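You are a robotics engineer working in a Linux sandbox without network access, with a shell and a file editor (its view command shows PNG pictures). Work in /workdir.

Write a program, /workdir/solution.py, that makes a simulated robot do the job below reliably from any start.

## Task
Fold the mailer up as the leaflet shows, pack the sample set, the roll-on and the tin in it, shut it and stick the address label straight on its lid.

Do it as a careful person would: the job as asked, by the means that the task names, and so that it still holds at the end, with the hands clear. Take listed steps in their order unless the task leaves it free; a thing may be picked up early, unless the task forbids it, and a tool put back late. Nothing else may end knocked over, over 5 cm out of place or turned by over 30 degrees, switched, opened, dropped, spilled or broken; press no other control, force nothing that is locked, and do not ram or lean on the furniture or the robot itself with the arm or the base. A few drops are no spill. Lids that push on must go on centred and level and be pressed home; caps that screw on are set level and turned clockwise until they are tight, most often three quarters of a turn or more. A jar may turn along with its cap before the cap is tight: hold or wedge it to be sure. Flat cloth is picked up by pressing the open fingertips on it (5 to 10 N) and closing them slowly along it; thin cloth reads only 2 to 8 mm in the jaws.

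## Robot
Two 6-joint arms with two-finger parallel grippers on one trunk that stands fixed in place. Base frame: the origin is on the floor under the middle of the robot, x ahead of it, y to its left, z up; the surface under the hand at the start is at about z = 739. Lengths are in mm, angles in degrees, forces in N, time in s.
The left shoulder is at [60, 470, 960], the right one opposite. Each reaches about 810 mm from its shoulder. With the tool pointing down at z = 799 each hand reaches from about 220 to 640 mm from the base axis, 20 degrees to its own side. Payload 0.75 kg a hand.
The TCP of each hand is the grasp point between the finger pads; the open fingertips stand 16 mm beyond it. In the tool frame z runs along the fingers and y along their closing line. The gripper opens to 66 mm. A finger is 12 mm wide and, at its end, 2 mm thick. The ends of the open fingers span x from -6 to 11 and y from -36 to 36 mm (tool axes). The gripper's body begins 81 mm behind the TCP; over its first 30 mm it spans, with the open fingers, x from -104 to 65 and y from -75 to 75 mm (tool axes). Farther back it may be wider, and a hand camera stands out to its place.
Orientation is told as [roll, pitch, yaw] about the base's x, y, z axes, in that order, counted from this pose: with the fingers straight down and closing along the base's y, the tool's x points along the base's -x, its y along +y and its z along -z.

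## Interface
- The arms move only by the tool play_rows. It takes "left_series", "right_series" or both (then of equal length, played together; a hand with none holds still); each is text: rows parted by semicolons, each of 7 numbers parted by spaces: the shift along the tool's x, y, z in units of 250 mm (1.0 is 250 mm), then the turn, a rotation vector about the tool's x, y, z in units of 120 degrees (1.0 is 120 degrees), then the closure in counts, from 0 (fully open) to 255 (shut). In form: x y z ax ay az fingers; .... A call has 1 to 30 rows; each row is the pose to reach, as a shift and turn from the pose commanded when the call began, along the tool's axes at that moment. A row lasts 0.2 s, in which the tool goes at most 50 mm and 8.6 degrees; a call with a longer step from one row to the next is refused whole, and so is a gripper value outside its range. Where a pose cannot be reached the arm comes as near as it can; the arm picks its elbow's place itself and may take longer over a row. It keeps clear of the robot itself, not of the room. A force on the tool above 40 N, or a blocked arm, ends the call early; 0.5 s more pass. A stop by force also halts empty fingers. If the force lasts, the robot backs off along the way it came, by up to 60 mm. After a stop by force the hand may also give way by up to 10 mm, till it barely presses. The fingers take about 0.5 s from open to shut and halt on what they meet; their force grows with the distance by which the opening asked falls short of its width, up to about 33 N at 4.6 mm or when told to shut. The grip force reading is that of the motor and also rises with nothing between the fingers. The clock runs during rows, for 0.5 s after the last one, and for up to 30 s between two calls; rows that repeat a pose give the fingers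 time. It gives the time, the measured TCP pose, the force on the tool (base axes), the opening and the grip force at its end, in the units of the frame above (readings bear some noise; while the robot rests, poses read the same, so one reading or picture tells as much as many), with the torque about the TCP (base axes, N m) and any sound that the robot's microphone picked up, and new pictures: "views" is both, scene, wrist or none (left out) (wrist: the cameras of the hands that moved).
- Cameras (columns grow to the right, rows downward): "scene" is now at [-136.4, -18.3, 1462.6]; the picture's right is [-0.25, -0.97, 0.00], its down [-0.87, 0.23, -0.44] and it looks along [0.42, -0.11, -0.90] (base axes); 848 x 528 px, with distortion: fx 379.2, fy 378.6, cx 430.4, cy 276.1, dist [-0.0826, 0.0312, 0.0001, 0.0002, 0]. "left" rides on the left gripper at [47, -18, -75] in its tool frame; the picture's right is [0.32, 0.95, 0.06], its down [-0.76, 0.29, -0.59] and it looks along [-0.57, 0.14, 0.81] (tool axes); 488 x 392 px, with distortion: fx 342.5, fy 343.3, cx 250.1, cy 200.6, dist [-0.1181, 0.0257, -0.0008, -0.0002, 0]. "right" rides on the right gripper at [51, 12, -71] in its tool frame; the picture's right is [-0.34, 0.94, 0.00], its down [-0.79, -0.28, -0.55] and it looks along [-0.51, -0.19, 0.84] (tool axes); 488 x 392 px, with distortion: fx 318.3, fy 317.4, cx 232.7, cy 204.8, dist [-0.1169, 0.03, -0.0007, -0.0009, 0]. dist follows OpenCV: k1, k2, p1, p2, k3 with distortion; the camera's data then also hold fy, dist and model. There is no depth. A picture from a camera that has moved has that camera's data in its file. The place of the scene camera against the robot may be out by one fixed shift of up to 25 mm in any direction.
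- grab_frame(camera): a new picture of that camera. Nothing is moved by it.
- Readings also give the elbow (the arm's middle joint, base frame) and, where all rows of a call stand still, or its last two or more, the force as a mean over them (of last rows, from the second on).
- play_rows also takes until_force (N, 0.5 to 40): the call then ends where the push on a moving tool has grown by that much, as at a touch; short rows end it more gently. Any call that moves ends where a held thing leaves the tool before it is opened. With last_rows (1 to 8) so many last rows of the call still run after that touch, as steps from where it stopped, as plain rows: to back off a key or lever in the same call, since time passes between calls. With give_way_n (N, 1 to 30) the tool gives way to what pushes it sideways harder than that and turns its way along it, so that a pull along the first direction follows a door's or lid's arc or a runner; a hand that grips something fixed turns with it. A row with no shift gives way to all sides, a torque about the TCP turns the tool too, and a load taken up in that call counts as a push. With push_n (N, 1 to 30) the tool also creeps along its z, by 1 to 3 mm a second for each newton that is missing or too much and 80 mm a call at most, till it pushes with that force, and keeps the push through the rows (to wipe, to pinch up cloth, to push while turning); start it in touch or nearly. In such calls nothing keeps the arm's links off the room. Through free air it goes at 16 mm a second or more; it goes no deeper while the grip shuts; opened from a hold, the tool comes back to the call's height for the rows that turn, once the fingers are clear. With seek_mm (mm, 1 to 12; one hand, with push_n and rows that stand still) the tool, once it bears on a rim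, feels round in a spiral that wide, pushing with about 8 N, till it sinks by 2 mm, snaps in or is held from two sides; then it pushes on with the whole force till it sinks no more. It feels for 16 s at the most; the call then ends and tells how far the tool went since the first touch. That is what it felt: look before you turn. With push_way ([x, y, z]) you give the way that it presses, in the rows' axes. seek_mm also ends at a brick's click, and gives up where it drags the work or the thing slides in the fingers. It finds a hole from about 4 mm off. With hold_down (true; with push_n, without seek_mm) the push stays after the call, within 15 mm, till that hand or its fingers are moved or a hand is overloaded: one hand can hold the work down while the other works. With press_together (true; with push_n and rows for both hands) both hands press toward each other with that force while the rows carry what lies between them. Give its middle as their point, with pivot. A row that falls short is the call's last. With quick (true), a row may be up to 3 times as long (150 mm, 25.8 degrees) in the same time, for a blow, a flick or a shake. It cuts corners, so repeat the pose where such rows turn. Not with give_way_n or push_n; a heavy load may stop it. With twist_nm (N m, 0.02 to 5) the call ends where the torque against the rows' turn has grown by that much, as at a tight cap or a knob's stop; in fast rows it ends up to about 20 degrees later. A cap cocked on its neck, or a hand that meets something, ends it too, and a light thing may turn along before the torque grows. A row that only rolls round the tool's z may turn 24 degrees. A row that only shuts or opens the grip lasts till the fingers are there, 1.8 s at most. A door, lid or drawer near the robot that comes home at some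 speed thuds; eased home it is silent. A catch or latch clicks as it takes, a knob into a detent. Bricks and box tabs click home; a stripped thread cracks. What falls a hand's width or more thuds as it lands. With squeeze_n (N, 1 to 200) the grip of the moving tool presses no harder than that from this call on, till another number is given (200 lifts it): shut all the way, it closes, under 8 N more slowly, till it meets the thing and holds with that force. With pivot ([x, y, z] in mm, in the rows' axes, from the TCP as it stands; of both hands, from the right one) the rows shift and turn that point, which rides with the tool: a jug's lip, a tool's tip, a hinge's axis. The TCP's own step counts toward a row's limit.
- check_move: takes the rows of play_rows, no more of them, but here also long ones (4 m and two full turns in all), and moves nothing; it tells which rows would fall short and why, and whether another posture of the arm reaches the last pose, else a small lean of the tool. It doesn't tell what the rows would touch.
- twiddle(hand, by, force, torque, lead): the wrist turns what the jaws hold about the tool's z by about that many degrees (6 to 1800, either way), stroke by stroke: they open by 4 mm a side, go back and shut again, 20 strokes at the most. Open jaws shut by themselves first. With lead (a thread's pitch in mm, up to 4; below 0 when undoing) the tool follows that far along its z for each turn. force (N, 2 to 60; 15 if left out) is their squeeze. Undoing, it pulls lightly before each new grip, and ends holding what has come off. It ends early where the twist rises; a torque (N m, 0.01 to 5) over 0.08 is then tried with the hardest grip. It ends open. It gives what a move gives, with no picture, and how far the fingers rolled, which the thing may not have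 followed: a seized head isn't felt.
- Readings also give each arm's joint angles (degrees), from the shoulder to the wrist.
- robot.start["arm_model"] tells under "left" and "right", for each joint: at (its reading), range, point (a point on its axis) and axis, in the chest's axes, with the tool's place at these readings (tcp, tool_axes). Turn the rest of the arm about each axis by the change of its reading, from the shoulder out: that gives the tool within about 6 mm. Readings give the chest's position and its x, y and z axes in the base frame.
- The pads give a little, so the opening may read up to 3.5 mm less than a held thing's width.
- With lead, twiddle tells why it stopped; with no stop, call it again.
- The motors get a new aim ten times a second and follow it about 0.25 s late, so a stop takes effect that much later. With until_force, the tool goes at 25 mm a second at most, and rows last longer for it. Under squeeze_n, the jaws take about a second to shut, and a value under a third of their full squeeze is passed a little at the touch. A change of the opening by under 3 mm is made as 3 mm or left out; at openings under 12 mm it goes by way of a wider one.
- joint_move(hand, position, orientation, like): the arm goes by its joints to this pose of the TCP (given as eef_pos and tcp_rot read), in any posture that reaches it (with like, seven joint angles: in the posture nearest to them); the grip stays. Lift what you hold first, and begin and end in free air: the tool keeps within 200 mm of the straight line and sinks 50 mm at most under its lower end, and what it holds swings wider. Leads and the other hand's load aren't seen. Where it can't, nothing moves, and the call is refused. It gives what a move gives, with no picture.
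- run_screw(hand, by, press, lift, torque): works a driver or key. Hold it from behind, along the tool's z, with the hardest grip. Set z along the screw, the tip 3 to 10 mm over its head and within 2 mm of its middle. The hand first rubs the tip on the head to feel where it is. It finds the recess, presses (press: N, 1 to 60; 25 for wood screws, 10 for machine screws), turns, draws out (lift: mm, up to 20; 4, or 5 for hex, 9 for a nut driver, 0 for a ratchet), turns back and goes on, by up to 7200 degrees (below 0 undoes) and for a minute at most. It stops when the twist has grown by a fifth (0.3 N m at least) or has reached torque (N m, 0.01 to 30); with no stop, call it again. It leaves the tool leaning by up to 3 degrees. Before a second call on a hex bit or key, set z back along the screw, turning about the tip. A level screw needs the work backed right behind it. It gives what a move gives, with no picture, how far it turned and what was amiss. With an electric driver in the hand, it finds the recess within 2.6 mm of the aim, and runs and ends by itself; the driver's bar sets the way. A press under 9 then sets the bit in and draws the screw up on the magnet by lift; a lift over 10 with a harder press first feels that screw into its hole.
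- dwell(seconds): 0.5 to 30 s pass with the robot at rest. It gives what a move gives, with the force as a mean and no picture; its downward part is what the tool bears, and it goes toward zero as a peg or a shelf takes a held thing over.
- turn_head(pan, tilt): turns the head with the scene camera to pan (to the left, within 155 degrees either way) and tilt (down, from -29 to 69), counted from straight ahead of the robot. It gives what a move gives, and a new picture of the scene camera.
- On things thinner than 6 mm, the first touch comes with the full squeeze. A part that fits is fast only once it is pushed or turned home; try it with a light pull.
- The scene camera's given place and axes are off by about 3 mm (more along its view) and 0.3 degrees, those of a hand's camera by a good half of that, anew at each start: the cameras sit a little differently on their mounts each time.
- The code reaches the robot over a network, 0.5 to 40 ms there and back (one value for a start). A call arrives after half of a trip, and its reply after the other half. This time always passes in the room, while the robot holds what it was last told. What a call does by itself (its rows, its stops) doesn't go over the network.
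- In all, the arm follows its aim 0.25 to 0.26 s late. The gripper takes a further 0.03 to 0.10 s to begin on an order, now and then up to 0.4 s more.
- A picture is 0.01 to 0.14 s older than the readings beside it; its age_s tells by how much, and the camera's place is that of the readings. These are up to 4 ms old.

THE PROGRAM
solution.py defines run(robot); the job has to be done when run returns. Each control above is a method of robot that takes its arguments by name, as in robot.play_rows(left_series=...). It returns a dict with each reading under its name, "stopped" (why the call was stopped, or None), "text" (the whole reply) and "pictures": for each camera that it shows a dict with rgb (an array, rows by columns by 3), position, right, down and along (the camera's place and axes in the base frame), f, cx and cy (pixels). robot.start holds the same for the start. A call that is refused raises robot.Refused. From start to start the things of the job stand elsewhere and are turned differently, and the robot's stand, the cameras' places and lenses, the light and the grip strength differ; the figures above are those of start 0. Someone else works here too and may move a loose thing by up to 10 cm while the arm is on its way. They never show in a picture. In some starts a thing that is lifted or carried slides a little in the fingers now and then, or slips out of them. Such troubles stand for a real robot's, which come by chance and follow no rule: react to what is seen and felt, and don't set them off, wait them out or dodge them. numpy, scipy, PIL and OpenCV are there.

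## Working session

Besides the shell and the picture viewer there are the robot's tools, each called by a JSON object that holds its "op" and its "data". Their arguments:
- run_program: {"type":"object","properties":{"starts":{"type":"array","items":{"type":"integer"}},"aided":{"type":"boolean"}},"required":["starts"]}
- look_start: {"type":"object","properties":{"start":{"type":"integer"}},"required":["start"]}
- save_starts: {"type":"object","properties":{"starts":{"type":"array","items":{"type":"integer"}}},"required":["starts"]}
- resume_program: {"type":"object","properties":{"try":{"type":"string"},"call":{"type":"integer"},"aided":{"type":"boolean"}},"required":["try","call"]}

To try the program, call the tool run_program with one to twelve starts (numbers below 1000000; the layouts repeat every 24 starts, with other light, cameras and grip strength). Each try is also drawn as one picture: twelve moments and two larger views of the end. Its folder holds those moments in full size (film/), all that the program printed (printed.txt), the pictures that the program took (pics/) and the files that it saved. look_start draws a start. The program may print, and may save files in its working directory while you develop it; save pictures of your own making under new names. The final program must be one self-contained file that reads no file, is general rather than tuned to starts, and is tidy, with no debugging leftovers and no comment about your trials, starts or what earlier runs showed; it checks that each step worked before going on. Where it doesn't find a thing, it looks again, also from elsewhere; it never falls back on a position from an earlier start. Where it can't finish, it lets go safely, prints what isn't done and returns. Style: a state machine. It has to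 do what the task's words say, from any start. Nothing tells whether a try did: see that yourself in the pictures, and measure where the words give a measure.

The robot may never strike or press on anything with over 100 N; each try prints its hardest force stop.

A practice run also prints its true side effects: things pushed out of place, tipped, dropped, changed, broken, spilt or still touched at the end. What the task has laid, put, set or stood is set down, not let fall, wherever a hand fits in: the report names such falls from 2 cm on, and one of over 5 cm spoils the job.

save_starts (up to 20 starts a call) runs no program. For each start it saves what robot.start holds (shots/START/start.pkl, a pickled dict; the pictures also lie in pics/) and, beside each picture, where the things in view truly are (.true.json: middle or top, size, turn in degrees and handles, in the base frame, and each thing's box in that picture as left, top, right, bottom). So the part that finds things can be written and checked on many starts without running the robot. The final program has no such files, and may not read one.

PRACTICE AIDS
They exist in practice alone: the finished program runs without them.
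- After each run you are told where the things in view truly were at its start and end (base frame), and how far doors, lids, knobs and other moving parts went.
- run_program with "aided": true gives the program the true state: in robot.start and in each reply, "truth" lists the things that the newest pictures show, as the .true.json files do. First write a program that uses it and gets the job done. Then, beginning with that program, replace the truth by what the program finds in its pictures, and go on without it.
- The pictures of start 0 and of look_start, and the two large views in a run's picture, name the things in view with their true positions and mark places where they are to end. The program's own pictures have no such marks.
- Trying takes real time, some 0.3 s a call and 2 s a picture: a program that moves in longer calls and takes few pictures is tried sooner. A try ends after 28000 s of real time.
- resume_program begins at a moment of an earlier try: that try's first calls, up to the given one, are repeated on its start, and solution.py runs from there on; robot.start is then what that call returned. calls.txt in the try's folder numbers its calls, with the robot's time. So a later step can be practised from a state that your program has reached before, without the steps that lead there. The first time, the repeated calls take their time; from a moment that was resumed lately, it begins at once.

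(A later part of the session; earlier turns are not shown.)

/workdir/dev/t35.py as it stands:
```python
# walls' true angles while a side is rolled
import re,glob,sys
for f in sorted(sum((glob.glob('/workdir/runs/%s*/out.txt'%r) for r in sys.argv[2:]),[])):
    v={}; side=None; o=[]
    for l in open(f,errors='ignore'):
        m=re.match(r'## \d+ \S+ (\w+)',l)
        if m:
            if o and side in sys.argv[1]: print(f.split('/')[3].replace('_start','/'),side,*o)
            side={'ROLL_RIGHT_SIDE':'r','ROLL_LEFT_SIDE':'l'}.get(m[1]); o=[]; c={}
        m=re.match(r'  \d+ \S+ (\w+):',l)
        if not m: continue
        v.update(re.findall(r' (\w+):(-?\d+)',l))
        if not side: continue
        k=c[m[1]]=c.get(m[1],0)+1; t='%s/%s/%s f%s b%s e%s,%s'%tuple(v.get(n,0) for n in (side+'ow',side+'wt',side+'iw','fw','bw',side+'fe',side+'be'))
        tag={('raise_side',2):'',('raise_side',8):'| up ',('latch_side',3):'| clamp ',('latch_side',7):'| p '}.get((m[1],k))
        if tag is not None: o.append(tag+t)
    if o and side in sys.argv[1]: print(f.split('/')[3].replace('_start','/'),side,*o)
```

{"op": "run_program", "data": {"starts": [31,32,33,34,35,48,49,54], "aided": true}}

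```text
start 31: the program ran to its end; ended at 1077 s after 633 calls; force stops 0; side effects: none; picture: runs/064_start31/film.png
truly, at the start (base frame, mm): mailer middle [302.0, -187.0, 735.0], turned -69.0 degrees; sample set middle [472.0, 148.0, 741.0], turned 94.0 degrees; mailer inside top [306.0, -185.0, 736.0], turned -69.0 degrees; roll-on middle [600.0, 120.0, 741.0], turned 126.0 degrees; tin middle [365.0, 51.0, 741.0], turned -89.0 degrees; address label middle [470.0, -496.0, 808.0], turned -65.0 degrees; mailer left back ear middle [346.0, -40.0, 735.0], turned to 0.0 degrees (shut 90.0, open 0.0); mailer left lid wing middle [438.0, -14.0, 735.0], turned to 0.0 degrees (shut 90.0, open 0.0); mailer left wall top middle [241.0, -25.0, 735.0], turned to 0.0 degrees (shut 90.0, open 0.0); mailer left inner wall middle [228.0, 11.0, 735.0], turned to 0.0 degrees (shut 90.0, open 0.0); mailer left outer wall middle [255.0, -61.0, 735.0], turned to -0.0 degrees (shut 90.0, open 0.0); mailer back wall middle [391.0, -153.0, 735.0], turned to -0.0 degrees (shut 90.0, open 0.0); mailer lid middle [478.0, -120.0, 735.0], turned to -0.0 degrees (shut 90.0, open 0.0); mailer right outer wall middle [349.0, -312.0, 735.0], turned to -0.0 degrees (shut 90.0, open 0.0); mailer right back ear middle [432.0, -267.0, 735.0], turned to 0.0 degrees (shut 90.0, open 0.0); mailer right wall top middle [363.0, -348.0, 735.0], turned to 0.0 degrees (shut 90.0, open 0.0)
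truly, at the end (base frame, mm): address label middle [378.0, -36.0, 805.0], turned -88.0 degrees; mailer right wall top middle [375.0, -116.0, 805.0], turned to 93.5 degrees (shut 90.0, open 0.0); mailer left wall top middle [373.0, 74.0, 805.0], turned to 93.4 degrees (shut 90.0, open 0.0); mailer right outer wall middle [375.0, -120.0, 770.0], turned to 89.6 degrees (shut 90.0, open 0.0); mailer left outer wall middle [373.0, 77.0, 770.0], turned to 89.6 degrees (shut 90.0, open 0.0); mailer right inner wall middle [375.0, -113.0, 770.0], turned to 85.9 degrees (shut 90.0, open 0.0); mailer left inner wall middle [373.0, 70.0, 770.0], turned to 86.0 degrees (shut 90.0, open 0.0); label feeder middle [509.0, -478.0, 771.0], turned -65.0 degrees; mailer lid middle [374.0, -21.0, 803.0], turned to 91.4 degrees (shut 90.0, open 0.0); mailer front wall middle [314.0, -22.0, 770.0], turned to 89.4 degrees (shut 90.0, open 0.0); mailer tuck flap middle [317.0, -22.0, 769.0], turned to 88.3 degrees (shut 90.0, open 0.0); mailer back wall middle [432.0, -20.0, 770.0], turned to 90.9 degrees (shut 90.0, open 0.0); mailer leaflet middle [746.0, -136.0, 866.0], turned -95.0 degrees
truly, parts that move: mailer left back ear turns from 90 (shut) to 0 (open) degrees: 0 at the start, 0 to 148.3 on the way, 89.5 at the end; mailer left lid wing turns from 90 (shut) to 0 (open) degrees: 0 at the start, -1.8 to 156.2 on the way, 92.9 at the end; mailer left wall top turns from 90 (shut) to 0 (open) degrees: 0 at the start, 0 to 94.1 on the way, 93.4 at the end; mailer left inner wall turns from 90 (shut) to 0 (open) degrees: 0 at the start, 0 to 110.4 on the way, 86 at the end; mailer left outer wall turns from 90 (shut) to 0 (open) degrees: -0 at the start, -0 to 90.3 on the way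, 89.6 at the end; mailer back wall turns from 90 (shut) to 0 (open) degrees: -0 at the start, -0 to 91.1 on the way, 90.9 at the end; mailer lid turns from 90 (shut) to 0 (open) degrees: -0 at the start, -1.5 to 91.5 on the way, 91.4 at the end; mailer right outer wall turns from 90 (shut) to 0 (open) degrees: -0 at the start, -0.1 to 90.3 on the way, 89.6 at the end

start 32: the program ran to its end; ended at 1050 s after 645 calls; force stops 0; side effects: none; picture: runs/064_start32/film.png
truly, at the start (base frame, mm): mailer middle [284.0, -26.0, 748.0], turned -94.0 degrees; sample set middle [412.0, 245.0, 755.0], turned 113.0 degrees; mailer inside top [288.0, -26.0, 750.0], turned -94.0 degrees; roll-on middle [555.0, 265.0, 755.0], turned -30.0 degrees; tin middle [284.0, 276.0, 755.0], turned 27.0 degrees; address label middle [416.0, -389.0, 822.0], turned -81.0 degrees; mailer left inner wall middle [299.0, 185.0, 748.0], turned to 0.0 degrees (shut 90.0, open 0.0); mailer left wall top middle [297.0, 147.0, 748.0], turned to 0.0 degrees (shut 90.0, open 0.0); mailer left outer wall middle [294.0, 108.0, 748.0], turned to -0.0 degrees (shut 90.0, open 0.0); mailer left back ear middle [386.0, 88.0, 748.0], turned to 0.0 degrees (shut 90.0, open 0.0); mailer left lid wing middle [479.0, 73.0, 748.0], turned to 0.0 degrees (shut 90.0, open 0.0); mailer right outer wall middle [274.0, -159.0, 748.0], turned to -0.0 degrees (shut 90.0, open 0.0); mailer left front ear middle [200.0, 102.0, 748.0], turned to -0.0 degrees (shut 90.0, open 0.0); mailer right wall top middle [271.0, -198.0, 748.0], turned to 0.0 degrees (shut 90.0, open 0.0); mailer right back ear middle [367.0, -154.0, 748.0], turned to 0.0 degrees (shut 90.0, open 0.0); mailer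 front wall middle [190.0, -19.0, 748.0], turned to 0.0 degrees (shut 90.0, open 0.0)
truly, at the end (base frame, mm): address label middle [375.0, -27.0, 819.0], turned -91.0 degrees; label feeder middle [459.0, -383.0, 784.0], turned -81.0 degrees; mailer left wall top middle [374.0, 86.0, 819.0], turned to 93.1 degrees (shut 90.0, open 0.0); mailer right wall top middle [370.0, -105.0, 819.0], turned to 93.3 degrees (shut 90.0, open 0.0); mailer right outer wall middle [370.0, -108.0, 784.0], turned to 89.6 degrees (shut 90.0, open 0.0); mailer left outer wall middle [374.0, 89.0, 784.0], turned to 89.6 degrees (shut 90.0, open 0.0); mailer right inner wall middle [370.0, -101.0, 784.0], turned to 86.2 degrees (shut 90.0, open 0.0); mailer left inner wall middle [374.0, 82.0, 784.0], turned to 86.3 degrees (shut 90.0, open 0.0); mailer lid middle [373.0, -10.0, 817.0], turned to 91.3 degrees (shut 90.0, open 0.0); mailer front wall middle [313.0, -8.0, 783.0], turned to 89.3 degrees (shut 90.0, open 0.0); mailer tuck flap middle [316.0, -8.0, 782.0], turned to 88.3 degrees (shut 90.0, open 0.0); mailer back wall middle [431.0, -11.0, 784.0], turned to 91.0 degrees (shut 90.0, open 0.0); face cloth middle [270.0, -636.0, 773.0], its own corners [[249.0, -575.0, 751.0], [298.0, -678.0, 754.0], [324.0, -745.0, 752.0], [313.0, -594.0, 783.0]], 23% lying open
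truly, parts that move: mailer left inner wall turns from 90 (shut) to 0 (open) degrees: 0 at the start, 0 to 109.7 on the way, 86.3 at the end; mailer left wall top turns from 90 (shut) to 0 (open) degrees: 0 at the start, 0 to 94.3 on the way, 93.1 at the end; mailer left outer wall turns from 90 (shut) to 0 (open) degrees: -0 at the start, -0 to 90.3 on the way, 89.6 at the end; mailer left back ear turns from 90 (shut) to 0 (open) degrees: 0 at the start, 0 to 147 on the way, 89.5 at the end; mailer left lid wing turns from 90 (shut) to 0 (open) degrees: 0 at the start, 0 to 155.6 on the way, 91.6 at the end; mailer right outer wall turns from 90 (shut) to 0 (open) degrees: -0 at the start, -0 to 90.3 on the way, 89.6 at the end; mailer left front ear turns from 90 (shut) to 0 (open) degrees: -0 at the start, -26.3 to 144.5 on the way, 89.5 at the end; mailer right wall top turns from 90 (shut) to 0 (open) degrees: 0 at the start, 0 to 96 on the way, 93.3 at the end

start 33: the program ran to its end; ended at 1097 s after 641 calls; force stops 0; side effects: none; picture: runs/064_start33/film.png
truly, at the start (base frame, mm): mailer middle [262.0, -52.0, 732.0], turned -126.0 degrees; sample set middle [572.0, 109.0, 739.0], turned 55.0 degrees; mailer inside top [265.0, -54.0, 734.0], turned -126.0 degrees; roll-on middle [447.0, 184.0, 739.0], turned -39.0 degrees; tin middle [259.0, 183.0, 739.0], turned 109.0 degrees; address label middle [542.0, -378.0, 806.0], turned -79.0 degrees; mailer back wall middle [339.0, -108.0, 732.0], turned to -0.0 degrees (shut 90.0, open 0.0); mailer right back ear middle [266.0, -205.0, 732.0], turned to 0.0 degrees (shut 90.0, open 0.0); mailer lid middle [413.0, -163.0, 732.0], turned to -0.0 degrees (shut 90.0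, open 0.0); mailer left inner wall middle [387.0, 119.0, 732.0], turned to 0.0 degrees (shut 90.0, open 0.0); mailer left front ear middle [259.0, 101.0, 732.0], turned to -0.0 degrees (shut 90.0, open 0.0); mailer right lid wing middle [346.0, -254.0, 732.0], turned to 0.0 degrees (shut 90.0, open 0.0); mailer left wall top middle [364.0, 88.0, 732.0], turned to 0.0 degrees (shut 90.0, open 0.0); mailer left outer wall middle [341.0, 56.0, 732.0], turned to -0.0 degrees (shut 90.0, open 0.0); mailer right outer wall middle [183.0, -160.0, 732.0], turned to -0.0 degrees (shut 90.0, open 0.0); mailer left back ear middle [409.0, -9.0, 732.0], turned to 0.0 degrees (shut 90.0, open 0.0)
truly, at the end (base frame, mm): address label middle [385.0, -28.0, 804.0], turned -90.0 degrees; mailer left wall top middle [380.0, 80.0, 803.0], turned to 93.7 degrees (shut 90.0, open 0.0); mailer right wall top middle [382.0, -110.0, 803.0], turned to 92.6 degrees (shut 90.0, open 0.0); mailer left outer wall middle [380.0, 84.0, 768.0], turned to 89.6 degrees (shut 90.0, open 0.0); mailer right outer wall middle [382.0, -113.0, 768.0], turned to 89.6 degrees (shut 90.0, open 0.0); mailer left inner wall middle [380.0, 77.0, 768.0], turned to 85.7 degrees (shut 90.0, open 0.0); mailer right inner wall middle [382.0, -106.0, 768.0], turned to 86.8 degrees (shut 90.0, open 0.0); label feeder middle [584.0, -370.0, 768.0], turned -79.0 degrees; mailer lid middle [381.0, -15.0, 801.0], turned to 91.4 degrees (shut 90.0, open 0.0); mailer front wall middle [321.0, -15.0, 768.0], turned to 89.3 degrees (shut 90.0, open 0.0); mailer tuck flap middle [324.0, -15.0, 767.0], turned to 88.2 degrees (shut 90.0, open 0.0); mailer back wall middle [439.0, -14.0, 768.0], turned to 90.9 degrees (shut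 90.0, open 0.0); face cloth middle [301.0, -684.0, 757.0], its own corners [[276.0, -624.0, 736.0], [330.0, -725.0, 738.0], [359.0, -791.0, 736.0], [341.0, -641.0, 767.0]], 23% lying open
truly, parts that move: mailer back wall turns from 90 (shut) to 0 (open) degrees: -0 at the start, -0 to 91.1 on the way, 90.9 at the end; mailer right back ear turns from 90 (shut) to 0 (open) degrees: 0 at the start, 0 to 148.3 on the way, 89.5 at the end; mailer lid turns from 90 (shut) to 0 (open) degrees: -0 at the start, -1.4 to 91.4 on the way, 91.4 at the end; mailer left inner wall turns from 90 (shut) to 0 (open) degrees: 0 at the start, 0 to 110.5 on the way, 85.7 at the end; mailer left front ear turns from 90 (shut) to 0 (open) degrees: -0 at the start, -23.2 to 143.8 on the way, 89.5 at the end; mailer right lid wing turns from 90 (shut) to 0 (open) degrees: 0 at the start, -1.5 to 156.2 on the way, 91.5 at the end; mailer left wall top turns from 90 (shut) to 0 (open) degrees: 0 at the start, 0 to 94.9 on the way, 93.7 at the end; mailer left outer wall turns from 90 (shut) to 0 (open) degrees: -0 at the start, -0 to 90.3 on the way, 89.6 at the end

start 34: the program ran to its end; ended at 1059 s after 636 calls; force stops 0; side effects: none; picture: runs/064_start34/film.png
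truly, at the start (base frame, mm): mailer middle [262.0, -97.0, 733.0], turned -75.0 degrees; sample set middle [446.0, 176.0, 740.0], turned -167.0 degrees; mailer inside top [265.0, -96.0, 735.0], turned -75.0 degrees; roll-on middle [577.0, 78.0, 739.0], turned 128.0 degrees; tin middle [378.0, 246.0, 739.0], turned -71.0 degrees; address label middle [574.0, -323.0, 807.0], turned -92.0 degrees; mailer left lid wing middle [413.0, 62.0, 733.0], turned to 0.0 degrees (shut 90.0, open 0.0); mailer right back ear middle [383.0, -190.0, 733.0], turned to 0.0 degrees (shut 90.0, open 0.0); mailer right outer wall middle [297.0, -226.0, 733.0], turned to -0.0 degrees (shut 90.0, open 0.0); mailer right wall top middle [307.0, -264.0, 733.0], turned to 0.0 degrees (shut 90.0, open 0.0); mailer right lid wing middle [472.0, -157.0, 733.0], turned to 0.0 degrees (shut 90.0, open 0.0); mailer left back ear middle [320.0, 45.0, 733.0], turned to 0.0 degrees (shut 90.0, open 0.0); mailer right inner wall middle [317.0, -301.0, 733.0], turned to 0.0 degrees (shut 90.0, open 0.0); mailer back wall middle [353.0, -72.0, 733.0], turned to -0.0 degrees (shut 90.0, open 0.0); mailer lid middle [442.0, -48.0, 733.0], turned to -0.0 degrees (shut 90.0, open 0.0); mailer right front ear middle [203.0, -238.0, 733.0], turned to -0.0 degrees (shut 90.0, open 0.0)
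truly, at the end (base frame, mm): address label middle [383.0, -36.0, 804.0], turned -92.0 degrees; mailer left wall top middle [383.0, 75.0, 804.0], turned to 93.7 degrees (shut 90.0, open 0.0); mailer right wall top middle [378.0, -116.0, 804.0], turned to 93.4 degrees (shut 90.0, open 0.0); mailer right outer wall middle [378.0, -119.0, 769.0], turned to 89.6 degrees (shut 90.0, open 0.0); mailer left outer wall middle [383.0, 78.0, 769.0], turned to 89.6 degrees (shut 90.0, open 0.0); mailer left inner wall middle [383.0, 71.0, 769.0], turned to 85.7 degrees (shut 90.0, open 0.0); mailer right inner wall middle [378.0, -112.0, 769.0], turned to 86.0 degrees (shut 90.0, open 0.0); mailer lid middle [381.0, -21.0, 802.0], turned to 91.3 degrees (shut 90.0, open 0.0); label feeder middle [617.0, -325.0, 769.0], turned -92.0 degrees; mailer front wall middle [321.0, -19.0, 769.0], turned to 89.3 degrees (shut 90.0, open 0.0); mailer tuck flap middle [324.0, -19.0, 768.0], turned to 88.3 degrees (shut 90.0, open 0.0); mailer back wall middle [439.0, -22.0, 769.0], turned to 91.0 degrees (shut 90.0, open 0.0); face cloth middle [371.0, -667.0, 758.0], its own corners [[340.0, -609.0, 737.0], [405.0, -704.0, 739.0], [440.0, -767.0, 737.0], [407.0, -619.0, 768.0]], 23% lying open
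truly, parts that move: mailer left lid wing turns from 90 (shut) to 0 (open) degrees: 0 at the start, 0 to 157.3 on the way, 93.5 at the end; mailer right back ear turns from 90 (shut) to 0 (open) degrees: 0 at the start, 0 to 145.7 on the way, 89.5 at the end; mailer right outer wall turns from 90 (shut) to 0 (open) degrees: -0 at the start, -0.1 to 90.3 on the way, 89.6 at the end; mailer right wall top turns from 90 (shut) to 0 (open) degrees: 0 at the start, 0 to 94.8 on the way, 93.4 at the end; mailer right lid wing turns from 90 (shut) to 0 (open) degrees: 0 at the start, 0 to 155.3 on the way, 92.4 at the end; mailer left back ear turns from 90 (shut) to 0 (open) degrees: 0 at the start, 0 to 145.4 on the way, 89.6 at the end; mailer right inner wall turns from 90 (shut) to 0 (open) degrees: 0 at the start, 0 to 110.1 on the way, 86 at the end; mailer back wall turns from 90 (shut) to 0 (open) degrees: -0 at the start, -0 to 91.1 on the way, 91 at the end

start 35: the program ran to its end; ended at 511 s after 456 calls; force stops 0; side effects: none; picture: runs/064_start35/film.png
truly, at the start (base frame, mm): mailer middle [297.0, -207.0, 741.0], turned -68.0 degrees; sample set middle [500.0, 32.0, 748.0], turned -92.0 degrees; mailer inside top [300.0, -205.0, 743.0], turned -68.0 degrees; roll-on middle [367.0, 103.0, 748.0], turned -45.0 degrees; tin middle [517.0, 150.0, 748.0], turned 43.0 degrees; address label middle [570.0, -426.0, 815.0], turned -94.0 degrees; mailer left back ear middle [337.0, -59.0, 741.0], turned to 0.0 degrees (shut 90.0, open 0.0); mailer left lid wing middle [428.0, -31.0, 741.0], turned to 0.0 degrees (shut 90.0, open 0.0); mailer left inner wall middle [217.0, -11.0, 741.0], turned to 0.0 degrees (shut 90.0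, open 0.0); mailer left wall top middle [231.0, -46.0, 741.0], turned to 0.0 degrees (shut 90.0, open 0.0); mailer left outer wall middle [246.0, -82.0, 741.0], turned to -0.0 degrees (shut 90.0, open 0.0); mailer back wall middle [384.0, -171.0, 741.0], turned to -0.0 degrees (shut 90.0, open 0.0); mailer right back ear middle [429.0, -284.0, 741.0], turned to 0.0 degrees (shut 90.0, open 0.0); mailer right outer wall middle [347.0, -331.0, 741.0], turned to -0.0 degrees (shut 90.0, open 0.0); mailer lid middle [470.0, -136.0, 741.0], turned to -0.0 degrees (shut 90.0, open 0.0); mailer right wall top middle [362.0, -367.0, 741.0], turned to 0.0 degrees (shut 90.0, open 0.0)
truly, at the end (base frame, mm): mailer middle [297.0, -207.0, 741.0], turned -68.0 degrees; sample set middle [500.0, 32.0, 748.0], turned -92.0 degrees; mailer inside top [300.0, -205.0, 743.0], turned -68.0 degrees; roll-on middle [367.0, 103.0, 748.0], turned -45.0 degrees; tin middle [537.0, 157.0, 748.0], turned 50.0 degrees; address label middle [570.0, -426.0, 815.0], turned -94.0 degrees; mailer right outer wall middle [347.0, -331.0, 741.0], turned to -0.0 degrees (shut 90.0, open 0.0); mailer right wall top middle [362.0, -367.0, 741.0], turned to 0.0 degrees (shut 90.0, open 0.0); mailer right inner wall middle [376.0, -402.0, 741.0], turned to 0.0 degrees (shut 90.0, open 0.0); mailer right back ear middle [429.0, -284.0, 741.0], turned to 0.0 degrees (shut 90.0, open 0.0); mailer right front ear middle [256.0, -354.0, 741.0], turned to -0.0 degrees (shut 90.0, open 0.0); mailer back wall middle [384.0, -171.0, 741.0], turned to -0.0 degrees (shut 90.0, open 0.0); mailer front wall middle [209.0, -242.0, 741.0], turned to 0.0 degrees (shut 90.0, open 0.0); mailer right lid wing middle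 [513.0, -241.0, 741.0], turned to 0.0 degrees (shut 90.0, open 0.0); mailer lid middle [470.0, -136.0, 741.0], turned to -0.0 degrees (shut 90.0, open 0.0); label feeder middle [613.0, -429.0, 777.0], turned -94.0 degrees
truly, parts that move: mailer left back ear turns from 90 (shut) to 0 (open) degrees: 0 at the start, 0 to 0 on the way, 0 at the end; mailer left lid wing turns from 90 (shut) to 0 (open) degrees: 0 at the start, 0 to 0 on the way, 0 at the end; mailer left inner wall turns from 90 (shut) to 0 (open) degrees: 0 at the start, 0 to 0 on the way, 0 at the end; mailer left wall top turns from 90 (shut) to 0 (open) degrees: 0 at the start, 0 to 0 on the way, 0 at the end; mailer left outer wall turns from 90 (shut) to 0 (open) degrees: -0 at the start, -0 to -0 on the way, -0 at the end; mailer back wall turns from 90 (shut) to 0 (open) degrees: -0 at the start, -0 to -0 on the way, -0 at the end; mailer right back ear turns from 90 (shut) to 0 (open) degrees: 0 at the start, 0 to 0 on the way, 0 at the end; mailer right outer wall turns from 90 (shut) to 0 (open) degrees: -0 at the start, -0 to -0 on the way, -0 at the end

start 48: the program ran to its end; ended at 1045 s after 635 calls; force stops 0; side effects: none; picture: runs/064_start48/film.png
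truly, at the start (base frame, mm): mailer middle [309.0, -64.0, 741.0], turned -104.0 degrees; sample set middle [464.0, 198.0, 747.0], turned 57.0 degrees; mailer inside top [313.0, -65.0, 742.0], turned -104.0 degrees; roll-on middle [317.0, 266.0, 748.0], turned -45.0 degrees; tin middle [563.0, 298.0, 747.0], turned 45.0 degrees; address label middle [395.0, -345.0, 815.0], turned -109.0 degrees; mailer right back ear middle [370.0, -204.0, 741.0], turned to 0.0 degrees (shut 90.0, open 0.0); mailer back wall middle [401.0, -86.0, 741.0], turned to -0.0 degrees (shut 90.0, open 0.0); mailer right outer wall middle [277.0, -194.0, 741.0], turned to -0.0 degrees (shut 90.0, open 0.0); mailer right wall top middle [268.0, -232.0, 741.0], turned to 0.0 degrees (shut 90.0, open 0.0); mailer front wall middle [217.0, -41.0, 741.0], turned to 0.0 degrees (shut 90.0, open 0.0); mailer right inner wall middle [258.0, -269.0, 741.0], turned to 0.0 degrees (shut 90.0, open 0.0); mailer right lid wing middle [464.0, -219.0, 741.0], turned to 0.0 degrees (shut 90.0, open 0.0); mailer lid middle [491.0, -108.0, 741.0], turned to -0.0 degrees (shut 90.0, open 0.0); mailer left inner wall middle [359.0, 141.0, 741.0], turned to 0.0 degrees (shut 90.0, open 0.0); mailer left back ear middle [428.0, 32.0, 741.0], turned to 0.0 degrees (shut 90.0, open 0.0)
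truly, at the end (base frame, mm): address label middle [388.0, -29.0, 811.0], turned -90.0 degrees; label feeder middle [436.0, -359.0, 777.0], turned -109.0 degrees; mailer right wall top middle [386.0, -110.0, 812.0], turned to 93.0 degrees (shut 90.0, open 0.0); mailer left wall top middle [383.0, 80.0, 812.0], turned to 93.4 degrees (shut 90.0, open 0.0); mailer right outer wall middle [386.0, -114.0, 777.0], turned to 89.6 degrees (shut 90.0, open 0.0); mailer left outer wall middle [383.0, 84.0, 777.0], turned to 89.6 degrees (shut 90.0, open 0.0); mailer right inner wall middle [386.0, -106.0, 776.0], turned to 86.4 degrees (shut 90.0, open 0.0); mailer left inner wall middle [383.0, 76.0, 776.0], turned to 86.0 degrees (shut 90.0, open 0.0); mailer lid middle [385.0, -15.0, 809.0], turned to 91.3 degrees (shut 90.0, open 0.0); mailer front wall middle [325.0, -16.0, 776.0], turned to 89.3 degrees (shut 90.0, open 0.0); mailer tuck flap middle [328.0, -16.0, 775.0], turned to 88.4 degrees (shut 90.0, open 0.0); mailer back wall middle [443.0, -14.0, 776.0], turned to 91.0 degrees (shut 90.0, open 0.0); face cloth middle [332.0, -625.0, 765.0], its own corners [[304.0, -567.0, 744.0], [364.0, -664.0, 747.0], [397.0, -727.0, 744.0], [369.0, -579.0, 776.0]], 23% lying open
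truly, parts that move: mailer right back ear turns from 90 (shut) to 0 (open) degrees: 0 at the start, 0 to 148.3 on the way, 89.5 at the end; mailer back wall turns from 90 (shut) to 0 (open) degrees: -0 at the start, -0 to 91.1 on the way, 91 at the end; mailer right outer wall turns from 90 (shut) to 0 (open) degrees: -0 at the start, -0.1 to 90.3 on the way, 89.6 at the end; mailer right wall top turns from 90 (shut) to 0 (open) degrees: 0 at the start, 0 to 94.5 on the way, 93 at the end; mailer front wall turns from 90 (shut) to 0 (open) degrees: 0 at the start, 0 to 147.6 on the way, 89.3 at the end; mailer right inner wall turns from 90 (shut) to 0 (open) degrees: 0 at the start, 0 to 110.7 on the way, 86.4 at the end; mailer right lid wing turns from 90 (shut) to 0 (open) degrees: 0 at the start, -1.5 to 156.1 on the way, 92.7 at the end; mailer lid turns from 90 (shut) to 0 (open) degrees: -0 at the start, -1.4 to 91.3 on the way, 91.3 at the end

start 49: the program ran to its end; ended at 1055 s after 639 calls; force stops 0; side effects: none; picture: runs/064_start49/film.png
truly, at the start (base frame, mm): mailer middle [313.0, -30.0, 736.0], turned -92.0 degrees; sample set middle [516.0, 222.0, 742.0], turned 88.0 degrees; mailer inside top [317.0, -30.0, 737.0], turned -92.0 degrees; roll-on middle [388.0, 293.0, 743.0], turned -89.0 degrees; tin middle [230.0, 226.0, 742.0], turned -37.0 degrees; address label middle [429.0, -353.0, 809.0], turned -64.0 degrees; mailer left inner wall middle [320.0, 181.0, 736.0], turned to 0.0 degrees (shut 90.0, open 0.0); mailer front wall middle [219.0, -27.0, 736.0], turned to 0.0 degrees (shut 90.0, open 0.0); mailer right outer wall middle [308.0, -164.0, 736.0], turned to -0.0 degrees (shut 90.0, open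 0.0); mailer right front ear middle [215.0, -148.0, 736.0], turned to -0.0 degrees (shut 90.0, open 0.0); mailer right wall top middle [307.0, -203.0, 736.0], turned to 0.0 degrees (shut 90.0, open 0.0); mailer left wall top middle [319.0, 143.0, 736.0], turned to 0.0 degrees (shut 90.0, open 0.0); mailer back wall middle [407.0, -33.0, 736.0], turned to -0.0 degrees (shut 90.0, open 0.0); mailer right back ear middle [402.0, -155.0, 736.0], turned to 0.0 degrees (shut 90.0, open 0.0); mailer left back ear middle [410.0, 88.0, 736.0], turned to 0.0 degrees (shut 90.0, open 0.0); mailer left lid wing middle [504.0, 77.0, 736.0], turned to 0.0 degrees (shut 90.0, open 0.0)
truly, at the end (base frame, mm): address label middle [380.0, -27.0, 806.0], turned -91.0 degrees; label feeder middle [468.0, -335.0, 772.0], turned -64.0 degrees; mailer right wall top middle [375.0, -106.0, 806.0], turned to 93.8 degrees (shut 90.0, open 0.0); mailer left wall top middle [376.0, 85.0, 806.0], turned to 93.2 degrees (shut 90.0, open 0.0); mailer right outer wall middle [375.0, -109.0, 771.0], turned to 89.6 degrees (shut 90.0, open 0.0); mailer left outer wall middle [376.0, 88.0, 771.0], turned to 89.6 degrees (shut 90.0, open 0.0); mailer right inner wall middle [375.0, -102.0, 771.0], turned to 85.6 degrees (shut 90.0, open 0.0); mailer left lid wing middle [378.0, 75.0, 778.0], turned to 92.7 degrees (shut 90.0, open 0.0); mailer left inner wall middle [376.0, 81.0, 771.0], turned to 86.2 degrees (shut 90.0, open 0.0); mailer lid middle [376.0, -11.0, 804.0], turned to 91.3 degrees (shut 90.0, open 0.0); mailer front wall middle [316.0, -10.0, 771.0], turned to 89.3 degrees (shut 90.0, open 0.0); mailer tuck flap middle [319.0, -10.0, 770.0], turned to 88.4 degrees (shut 90.0,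 open 0.0); mailer back wall middle [434.0, -11.0, 771.0], turned to 91.0 degrees (shut 90.0, open 0.0); face cloth middle [365.0, -628.0, 760.0], its own corners [[338.0, -570.0, 739.0], [398.0, -667.0, 741.0], [431.0, -731.0, 739.0], [403.0, -582.0, 770.0]], 23% lying open
truly, parts that move: mailer left inner wall turns from 90 (shut) to 0 (open) degrees: 0 at the start, 0 to 110 on the way, 86.2 at the end; mailer front wall turns from 90 (shut) to 0 (open) degrees: 0 at the start, 0 to 147 on the way, 89.3 at the end; mailer right outer wall turns from 90 (shut) to 0 (open) degrees: -0 at the start, -0.1 to 90.3 on the way, 89.6 at the end; mailer right front ear turns from 90 (shut) to 0 (open) degrees: -0 at the start, -24.8 to 146.5 on the way, 89.5 at the end; mailer right wall top turns from 90 (shut) to 0 (open) degrees: 0 at the start, 0 to 100 on the way, 93.8 at the end; mailer left wall top turns from 90 (shut) to 0 (open) degrees: 0 at the start, 0 to 94.2 on the way, 93.2 at the end; mailer back wall turns from 90 (shut) to 0 (open) degrees: -0 at the start, -0 to 91.1 on the way, 91 at the end; mailer right back ear turns from 90 (shut) to 0 (open) degrees: 0 at the start, 0 to 147.2 on the way, 89.5 at the end

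start 54: the program ran to its end; ended at 1062 s after 635 calls; force stops 0; side effects: none; picture: runs/064_start54/film.png
truly, at the start (base frame, mm): mailer middle [319.0, -123.0, 739.0], turned -93.0 degrees; sample set middle [458.0, 139.0, 745.0], turned 5.0 degrees; mailer inside top [323.0, -123.0, 740.0], turned -93.0 degrees; roll-on middle [575.0, 141.0, 745.0], turned -42.0 degrees; tin middle [327.0, 273.0, 745.0], turned 152.0 degrees; address label middle [470.0, -358.0, 813.0], turned -128.0 degrees; mailer left inner wall middle [331.0, 88.0, 739.0], turned to 0.0 degrees (shut 90.0, open 0.0); mailer left wall top middle [329.0, 50.0, 739.0], turned to 0.0 degrees (shut 90.0, open 0.0); mailer left outer wall middle [326.0, 11.0, 739.0], turned to -0.0 degrees (shut 90.0, open 0.0); mailer left back ear middle [419.0, -7.0, 739.0], turned to 0.0 degrees (shut 90.0, open 0.0); mailer left front ear middle [233.0, 4.0, 739.0], turned to -0.0 degrees (shut 90.0, open 0.0); mailer back wall middle [413.0, -128.0, 739.0], turned to -0.0 degrees (shut 90.0, open 0.0); mailer front wall middle [225.0, -117.0, 739.0], turned to 0.0 degrees (shut 90.0, open 0.0); mailer right outer wall middle [311.0, -256.0, 739.0], turned to -0.0 degrees (shut 90.0, open 0.0); mailer right back ear middle [405.0, -249.0, 739.0], turned to 0.0 degrees (shut 90.0, open 0.0); mailer left lid wing middle [513.0, -20.0, 739.0], turned to 0.0 degrees (shut 90.0, open 0.0)
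truly, at the end (base frame, mm): address label middle [381.0, -28.0, 809.0], turned -91.0 degrees; mailer right wall top middle [377.0, -110.0, 810.0], turned to 93.4 degrees (shut 90.0, open 0.0); mailer left wall top middle [379.0, 81.0, 810.0], turned to 93.3 degrees (shut 90.0, open 0.0); label feeder middle [504.0, -384.0, 775.0], turned -128.0 degrees; mailer right outer wall middle [377.0, -113.0, 775.0], turned to 89.6 degrees (shut 90.0, open 0.0); mailer left outer wall middle [379.0, 84.0, 775.0], turned to 89.6 degrees (shut 90.0, open 0.0); mailer right inner wall middle [377.0, -106.0, 774.0], turned to 86.0 degrees (shut 90.0, open 0.0); mailer left inner wall middle [379.0, 77.0, 774.0], turned to 86.1 degrees (shut 90.0, open 0.0); mailer lid middle [378.0, -14.0, 807.0], turned to 91.3 degrees (shut 90.0, open 0.0); mailer front wall middle [318.0, -14.0, 774.0], turned to 89.3 degrees (shut 90.0, open 0.0); mailer tuck flap middle [321.0, -14.0, 773.0], turned to 88.3 degrees (shut 90.0, open 0.0); mailer back wall middle [436.0, -15.0, 774.0], turned to 91.0 degrees (shut 90.0, open 0.0); face cloth middle [320.0, -663.0, 763.0], its own corners [[297.0, -603.0, 742.0], [349.0, -705.0, 745.0], [376.0, -771.0, 742.0], [361.0, -621.0, 774.0]], 23% lying open
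truly, parts that move: mailer left inner wall turns from 90 (shut) to 0 (open) degrees: 0 at the start, 0 to 110.4 on the way, 86.1 at the end; mailer left wall top turns from 90 (shut) to 0 (open) degrees: 0 at the start, 0 to 94.4 on the way, 93.3 at the end; mailer left outer wall turns from 90 (shut) to 0 (open) degrees: -0 at the start, -0 to 90.1 on the way, 89.6 at the end; mailer left back ear turns from 90 (shut) to 0 (open) degrees: 0 at the start, 0 to 148.4 on the way, 89.5 at the end; mailer left front ear turns from 90 (shut) to 0 (open) degrees: -0 at the start, -25.6 to 144.7 on the way, 89.5 at the end; mailer back wall turns from 90 (shut) to 0 (open) degrees: -0 at the start, -0 to 91.4 on the way, 91 at the end; mailer front wall turns from 90 (shut) to 0 (open) degrees: 0 at the start, 0 to 147.3 on the way, 89.3 at the end; mailer right outer wall turns from 90 (shut) to 0 (open) degrees: -0 at the start, -0.1 to 90.3 on the way, 89.6 at the end
```

```bash
cd /workdir/dev; ./ov 064; ./fin 064 | sed -E 's/ [lr](wt|iw):[0-9]+//g'; python3 t35.py r 064; grep -a -E "^## |carry:19|left (tin|roll|samp)" ../runs/064_start35/out.txt | cut -c1-90 | head -24
```

```text
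064_start31 632 END State.DONE
064_start32 644 END State.DONE
064_start33 639 END State.DONE
064_start34 635 END State.DONE
064_start35 455 END State.GIVE_UP
064_start48 634 END State.DONE
064_start49 638 END State.DONE
064_start54 634 END State.DONE
064_start31 (376 -21 y1) s(2,-48,10 y0 t0) r(0,3,10 y0 t0) t(3,52,10 y-68 t0) a(2,-15,72 y1 t2) thuds 0 stops 0
064_start32 (370 -8 y-1) s(-3,52,12 y0 t0) r(2,-61,12 y1 t0) t(2,-13,12 y68 t0) a(3,-19,72 y0 t2) thuds 0 stops 0
064_start33 (385 -14 y0) s(0,-9,12 y0 t0) r(2,-65,12 y5 t0) t(-6,53,12 y9 t0) a(3,-14,74 y0 t2) thuds 0 stops 0
064_start34 (377 -22 y-2) llw:94 s(0,49,12 y0 t0) r(-2,0,10 y0 t0) t(0,-50,10 y-48 t0) a(2,-16,72 y0 t2) thuds 0 stops 0
064_start35 (295 -204 y22) fw:0 bw:-0 lid:-0 tf:-0 low:-0 lfe:-0 lbe:0 llw:0 row:-0 rfe:-0 rbe:0 rlw:0 s(278,146,8 y66 t0) r(181,261,8 y-67 t0) t(359,248,8 y28 t0) a(171,-305,76 y-26 t0) thuds 0 stops 0
064_start48 (383 -17 y1) s(-2,11,10 y0 t0) r(-7,64,12 y-1 t0) t(1,-49,10 y44 t0) a(2,-14,72 y-1 t2) thuds 0 stops 0
064_start49 (374 -11 y0) s(1,-48,10 y0 t0) r(1,-2,18 y1 t41) t(-8,38,10 y-39 t0) a(3,-17,72 y-1 t2) thuds 0 stops 0
064_start54 (379 -18 y-1) s(-2,53,10 y0 t0) r(-1,4,10 y4 t0) t(4,-46,10 y-26 t0) a(2,-14,72 y0 t2) thuds 0 stops 0
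064/31 r 0/0/0 f87 b89 e86,85 | up 88/87/10 f86 b90 e89,85 | clamp 90/69/111 f86 b88 e90,90 | p 90/81/99 f86 b89 e90,90
064/32 r 0/0/0 f87 b89 e87,86 | up 90/88/10 f87 b90 e90,86 | clamp 90/70/110 f87 b90 e90,90 | p 90/81/99 f87 b90 e90,90
064/33 r 0/0/0 f87 b89 e86,88 | up 89/90/10 f86 b90 e90,88 | clamp 90/70/110 f86 b89 e89,90 | p 90/81/99 f87 b89 e89,90
064/34 r 0/0/0 f87 b89 e87,86 | up 89/91/10 f87 b90 e90,86 | clamp 90/70/110 f87 b89 e90,90 | p 90/82/98 f87 b89 e90,90
064/48 r 0/0/0 f88 b90 e86,86 | up 90/88/10 f87 b90 e90,86 | clamp 90/69/111 f87 b89 e90,90 | p 90/81/99 f87 b89 e90,90
064/49 r 0/0/0 f87 b90 e86,87 | up 90/90/10 f87 b90 e90,87 | clamp 90/71/109 f87 b89 e90,90 | p 90/82/98 f87 b89 e90,90
064/54 r 0/0/0 f87 b90 e86,86 | up 90/91/10 f87 b90 e90,86 | clamp 90/71/109 f87 b90 e90,90 | p 90/80/100 f87 b90 e90,90
## 0 0s MEASURE 
## 79 118s SURVEY 
## 84 118s LAY_OUT 
# 090_left tin (513 154 y0) ERR -2,1,0
  102 141s carry:195  [L lag 1,0,-2 F 2,-2,2 o53]
# 105_left tin (534 161 y0) ERR -2,2,0
## 107 146s LAY_OUT 
# 113_left tin (534 161 y0) ERR -2,2,0
  125 165s carry:195 tin(539,159,8 y48 t0) [L lag 3,-1,1 F -1,1,2 o53]
# 128_left tin (537 161 y0) ERR -2,2,0
## 130 170s LAY_OUT 
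# 136_left tin (537 161 y0) ERR -2,2,0
  148 189s carry:195  [L lag 0,1,-3 F -4,3,3 o53]
# 151_left tin (535 162 y0) ERR -2,2,0
## 153 194s LAY_OUT 
# 159_left tin (535 162 y0) ERR -2,2,0
  171 213s carry:195 tin(537,161,8 y48 t0) [L lag 2,1,0 F 2,-1,2 o53]
# 174_left tin (535 163 y0) ERR -2,2,0
## 176 218s LAY_OUT 
# 182_left tin (536 163 y0) ERR -1,2,0
  194 237s carry:195  [L lag 2,0,0 F -2,1,2 o54]
# 197_left tin (536 163 y0) ERR -1,2,0
## 199 242s LAY_OUT 
# 205_left tin (535 163 y0) ERR -2,2,0
```

```bash
cd /workdir/dev; ./show 064_start35 0 92 150 | head -20; a=$(grep -a "## .*PACK" ../runs/064_start49/out.txt | head -1 | cut -d' ' -f2); ./show 064_start49 $a $((a+95)) 170 | grep -a -E "pack:|carry:1[0-9][0-9] .*\([0-9]+,-?[0-9]+,[0-9]{2} |^# .*left (sam|rol|tin)" | tail -36
```

```text
## 0 0s MEASURE 
  1 2s clear_view:37 (297 -207 y22) samp(500,32,8 y-92 t0) roll(367,103,8 y-45 t0) tin(517,150,8 y43 t0) addr(570,-426,76 y-94 t0) q 7,-14,120,0,74,7
  2 4s clear_view:37  q 7,-14,120,0,73,6
  3 5s find_blank:42 
# sights left 10
# sights right 11
# gauge -2,3
# 79 measure:81 (295 -204 y22)  ERR 0,0,1 
## 79 118s SURVEY 
# 080_scene sample set (496 36 y-91) ERR -1,1,1
# 081_scene roll-on (365 106 y-44) ERR 0,1,1
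# 082_scene tin (513 154 y0) ERR -2,2,0
# 083_scene address label (570 -423 y-4) ERR 2,1,0
## 84 118s LAY_OUT 
# 85 lay_out:90 (295 -204 y22)  ERR 0,0,1 
# 086_scene sample set (496 36 y-91) ERR -1,1,1
# 086_scene roll-on (365 106 y-44) ERR 0,1,1
# 086_scene tin (513 154 y0) ERR -2,1,0
  87 125s come_over:109 (295 -204 y22) samp(498,35,8 y-92 t0) roll(365,106,8 y-45 t0) tin(515,153,8 y43 t0) addr(568,-423,76 y-94 t0) q 34,-8,121,21,3
# 422_left tin (227 225 y0) ERR 0,0,0
  427 715s carry:185 tin(228,225,36 y-37 t0) [L lag 0,1,-2 F 2,-1,-3 o51]
  434 730s carry:185 (395 -4 y1) tin(385,36,24 y145 t15) [L lag 2,3,-2 F 1,0,2 o51]
  435 730s carry:185 tin(385,34,18 y144 t15) [L lag 2,0,0 F -4,8,4 o51]
  436 732s carry:195 tin(386,34,10 y143 t0) [L lag 2,0,-1 F -1,4,2 o57]
  437 734s pack:233 (393 -4 y0) tin(385,35,10 y143 t0) [L lag 1,-3,3 F 0,0,-3 o66]
# 440 pack:234 (393 -4 y0) lwt:93 rwt:94 riw:85 ERR 0,-1,0 lwt-7 rwt-8 riw+9
# 442_left tin (385 35 y0) ERR 0,0,0
  443 738s pack:235  [L lag 1,1,1 F 4,-5,-2 o66]
  444 739s pack:235  [L lag -3,-2,3 F 4,-4,0 o66]
# 450_left sample set (534 317 y-54) ERR 1,0,0
  455 751s carry:185 samp(535,315,40 y126 t0) [L lag 1,-1,0 F 0,-1,-4 o51]
  462 766s carry:185 samp(393,-49,26 y0 t15) [L lag 1,2,-1 F 1,-1,2 o51]
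  463 766s carry:185 samp(394,-49,18 y0 t15) [L lag 2,2,0 F -2,4,2 o51]
  464 768s carry:195 samp(394,-52,10 y0 t0) [L lag 1,0,0 F -4,8,3 o56]
  465 770s pack:233  [L lag 0,0,3 F 1,0,-3 o66]
# 468 pack:234 (393 -4 y0) lwt:93 liw:86 rwt:94 riw:85 ERR 0,0,0 lwt-7 liw+8 rwt-8 riw+9
# 470_left tin (385 36 y0) ERR 0,1,0
# 470_left sample set (394 -51 y0) ERR 0,1,0
  471 774s pack:235  [L lag 1,0,4 F 4,-5,-1 o66]
  472 775s pack:235  [L lag 1,-1,2 F 3,-4,-1 o66]
# 478_left roll-on (549 189 y-55) ERR 1,-1,0
  483 789s carry:185 roll(549,189,40 y-55 t0) [L lag 0,-1,1 F 5,-2,-4 o28]
  490 809s carry:185 roll(396,-3,36 y0 t0) [L lag 1,2,-1 F 1,-1,1 o28]
  491 810s carry:185 roll(395,-2,28 y0 t1) tin(385,35,12 y143 t1) [L lag 1,3,0 F -4,5,6 o28]
  492 811s carry:195 roll(394,-6,18 y1 t44) tin(385,33,10 y142 t0) [L lag 1,2,-2 F -2,6,2 o33]
  493 813s pack:233  [L lag 0,-2,4 F 6,-10,0 o66]
# 496 pack:234 (393 -4 y0) lwt:93 rwt:94 riw:85 ERR 0,-1,0 lwt-7 rwt-8 riw+9
# 498_left tin (385 32 y0) ERR 0,-1,0
# 498_left sample set (394 -51 y0) ERR 0,1,0
# 498_left roll-on 
  499 817s pack:235  [L lag 3,-1,2 F 4,-6,0 o66]
  500 819s pack:235  [L lag 0,-1,0 F 4,-2,-1 o66]
```

```bash
cd /workdir/dev; ./show 064_start49 408 434 150; for f in ../runs/06[34]*/out.txt; do echo -n "${f:8:11} "; sed -n '/## .*PACK/,/## .*FOLD_LID/p' $f | grep -a -o -E "^(  [0-9]+ [0-9]+s|# [0-9]+) (carry|pack|put_in|come|pick)[a-z_]*:[0-9]+ \([-0-9]+ [-0-9]+ y[-0-9]+" | sed -E 's/^(  [0-9]+ [0-9]+s|# [0-9]+) //; s/[a-z_]*([a-z]{3}):[0-9]+ /\1/' | tr '\n' ' '; echo; done
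```

```text
  408 690s seat_side:446 
  409 693s seat_side:449 lwt:93 [L lag -1,-2,1 F 0,1,-4 o58]
# 412 seat_side:449 (384 -14 y0) low:90 lwt:93 liw:86 rwt:94 riw:85 ERR 0,-1,0 lwt-7 liw+8 rwt-8 riw+9
  413 697s seat_side:449  [L lag 0,0,-4 F 5,-2,0 o58]
## 413 697s PACK 
# 414 put_in_place:195 (384 -14 y0) liw:86 rwt:94 riw:85 ERR 0,-1,0 liw+8 rwt-8 riw+9
  415 698s release:104 (397 -4 y1) bw:90 lid:0 [R lag 10,8,25 F 0,0,-4 o18]
  416 701s release:107  [R lag 4,3,14 F 4,3,0 o18]
  417 702s release:107  [R lag 3,-3,15 F 0,1,-2 o18]
# 418_scene sample set (533 319 y-55) ERR 0,2,-1
# 418_scene roll-on (550 190 y-55) ERR 2,0,0
# 418_scene tin (229 225 y0) ERR 2,0,0
  419 707s come_over:109  q 28,20,87,14,101,25
  420 709s come_over:110  [L lag -1,-1,0 F -3,3,2 o64]
# 422_left tin (227 225 y0) ERR 0,0,0
  423 711s pick_up:171  [L lag -3,0,1 F 1,0,2 o64]
  424 712s pick_up:172  [L lag -4,2,-1 F -2,2,4 o64]
  425 713s pick_up:174 tin(227,224,8 y-37 t0) [L lag -1,0,-1 F -3,2,0 o51]
  426 714s pick_up:175 tin(228,225,8 y-37 t0)
  427 715s carry:185 tin(228,225,36 y-37 t0) [L lag 0,1,-2 F 2,-1,-3 o51]
  428 717s carry:185 tin(229,226,134 y-37 t0) [L lag 1,1,0 F 0,0,-3 o51]
  429 718s carry:185 tin(335,209,132 y-37 t0) [L lag 0,2,-1 F -5,3,0 o51]
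  430 722s carry:185 tin(333,206,134 y-127 t0) [L lag -1,0,0 F 3,-6,-1 o51]
  431 725s carry:185 tin(332,206,134 y143 t0) [L lag 0,-1,1 F 2,-5,-2 o51]
  432 727s carry:185 tin(372,31,114 y144 t15) [L lag -3,-2,-3 F -4,8,0 o51]
  433 728s carry:185 tin(385,33,100 y144 t15) [L lag 1,-1,-3 F -4,9,0 o51]
  434 730s carry:185 (395 -4 y1) tin(385,36,24 y145 t15) [L lag 2,3,-2 F 1,0,2 o51]
063_start24 ace(385 -16 y2 rry(388 -16 y2 rry(387 -17 y2 ack(387 -17 y1 ack(387 -17 y1 ace(387 -17 y1 ack(387 -17 y1 ace(387 -17 y1 rry(387 -16 y1 ack(387 -16 y1 
063_start25 ace(381 -16 y1 ack(382 -16 y1 ack(382 -16 y1 ace(382 -16 y1 rry(383 -16 y1 ack(383 -15 y1 ack(383 -15 y1 ace(383 -15 y1 rry(383 -16 y1 ack(383 -16 y1 
063_start26 ace(380 -16 y1 rry(380 -17 y1 ack(379 -16 y0 ack(379 -16 y0 ace(379 -16 y0 ack(379 -16 y0 ace(379 -16 y0 rry(379 -17 y0 ack(379 -17 y0 
063_start27 ace(388 -17 y1 rry(388 -18 y1 ack(388 -17 y1 ack(388 -17 y1 ace(388 -17 y1 rry(389 -19 y1 rry(389 -20 y1 ack(389 -20 y1 ace(389 -20 y1 rry(389 -19 y1 rry(389 -20 y1 ack(389 -20 y1 
063_start29 ace(384 -17 y0 rry(390 -12 y0 ack(390 -12 y0 ace(390 -12 y0 rry(390 -13 y0 ack(390 -13 y0 ace(390 -13 y0 ack(390 -13 y0 
063_start30 ace(384 -17 y1 rry(390 -16 y1 ack(390 -17 y1 ack(390 -17 y1 ace(390 -17 y1 rry(390 -16 y1 ack(390 -16 y1 ace(390 -16 y1 ack(390 -16 y1 
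063_start4/ ace(387 -18 y1 ack(387 -17 y1 ack(387 -17 y1 ace(387 -17 y1 ack(387 -17 y1 ace(387 -17 y1 rry(387 -18 y1 ack(387 -18 y1 
063_start9/ ace(382 -17 y0 ack(384 -15 y1 ack(384 -15 y1 ace(384 -15 y1 ack(384 -15 y1 ace(384 -15 y1 rry(384 -15 y0 ack(384 -15 y0 
064_start31 ace(381 -16 y2 rry(382 -16 y2 ack(382 -16 y2 ace(382 -16 y2 ack(382 -16 y2 ace(382 -16 y2 ack(382 -16 y2 
064_start32 ace(388 -20 y1 rry(391 -21 y1 rry(391 -20 y0 ack(391 -20 y0 ace(391 -20 y0 ack(391 -20 y0 ace(391 -20 y0 rry(391 -21 y0 rry(392 -22 y0 ack(392 -22 y0 
064_start33 ace(379 -15 y1 rry(388 -9 y1 ack(388 -9 y1 ace(388 -9 y1 rry(387 -9 y1 ack(387 -9 y1 ace(387 -9 y1 rry(388 -11 y1 rry(389 -12 y1 ack(389 -12 y1 
064_start34 ace(383 -18 y0 ack(383 -18 y0 ace(383 -18 y0 ack(383 -17 y0 ack(383 -17 y0 ace(383 -17 y0 ack(383 -17 y0 
064_start35 
064_start48 ace(378 -18 y1 rry(384 -16 y1 ack(384 -16 y1 ace(384 -16 y1 ack(384 -16 y1 ace(384 -16 y1 rry(384 -15 y1 ack(384 -15 y1 
064_start49 ace(384 -14 y0 rry(395 -4 y1 ack(393 -4 y0 ack(393 -4 y0 ace(393 -4 y0 ack(393 -4 y0 ace(393 -4 y0 ack(393 -4 y0 
064_start54 ace(383 -14 y1 rry(385 -16 y1 ack(384 -15 y1 ack(384 -15 y1 ace(384 -15 y1 ack(384 -15 y1 ace(384 -15 y1 ack(384 -15 y1 
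```

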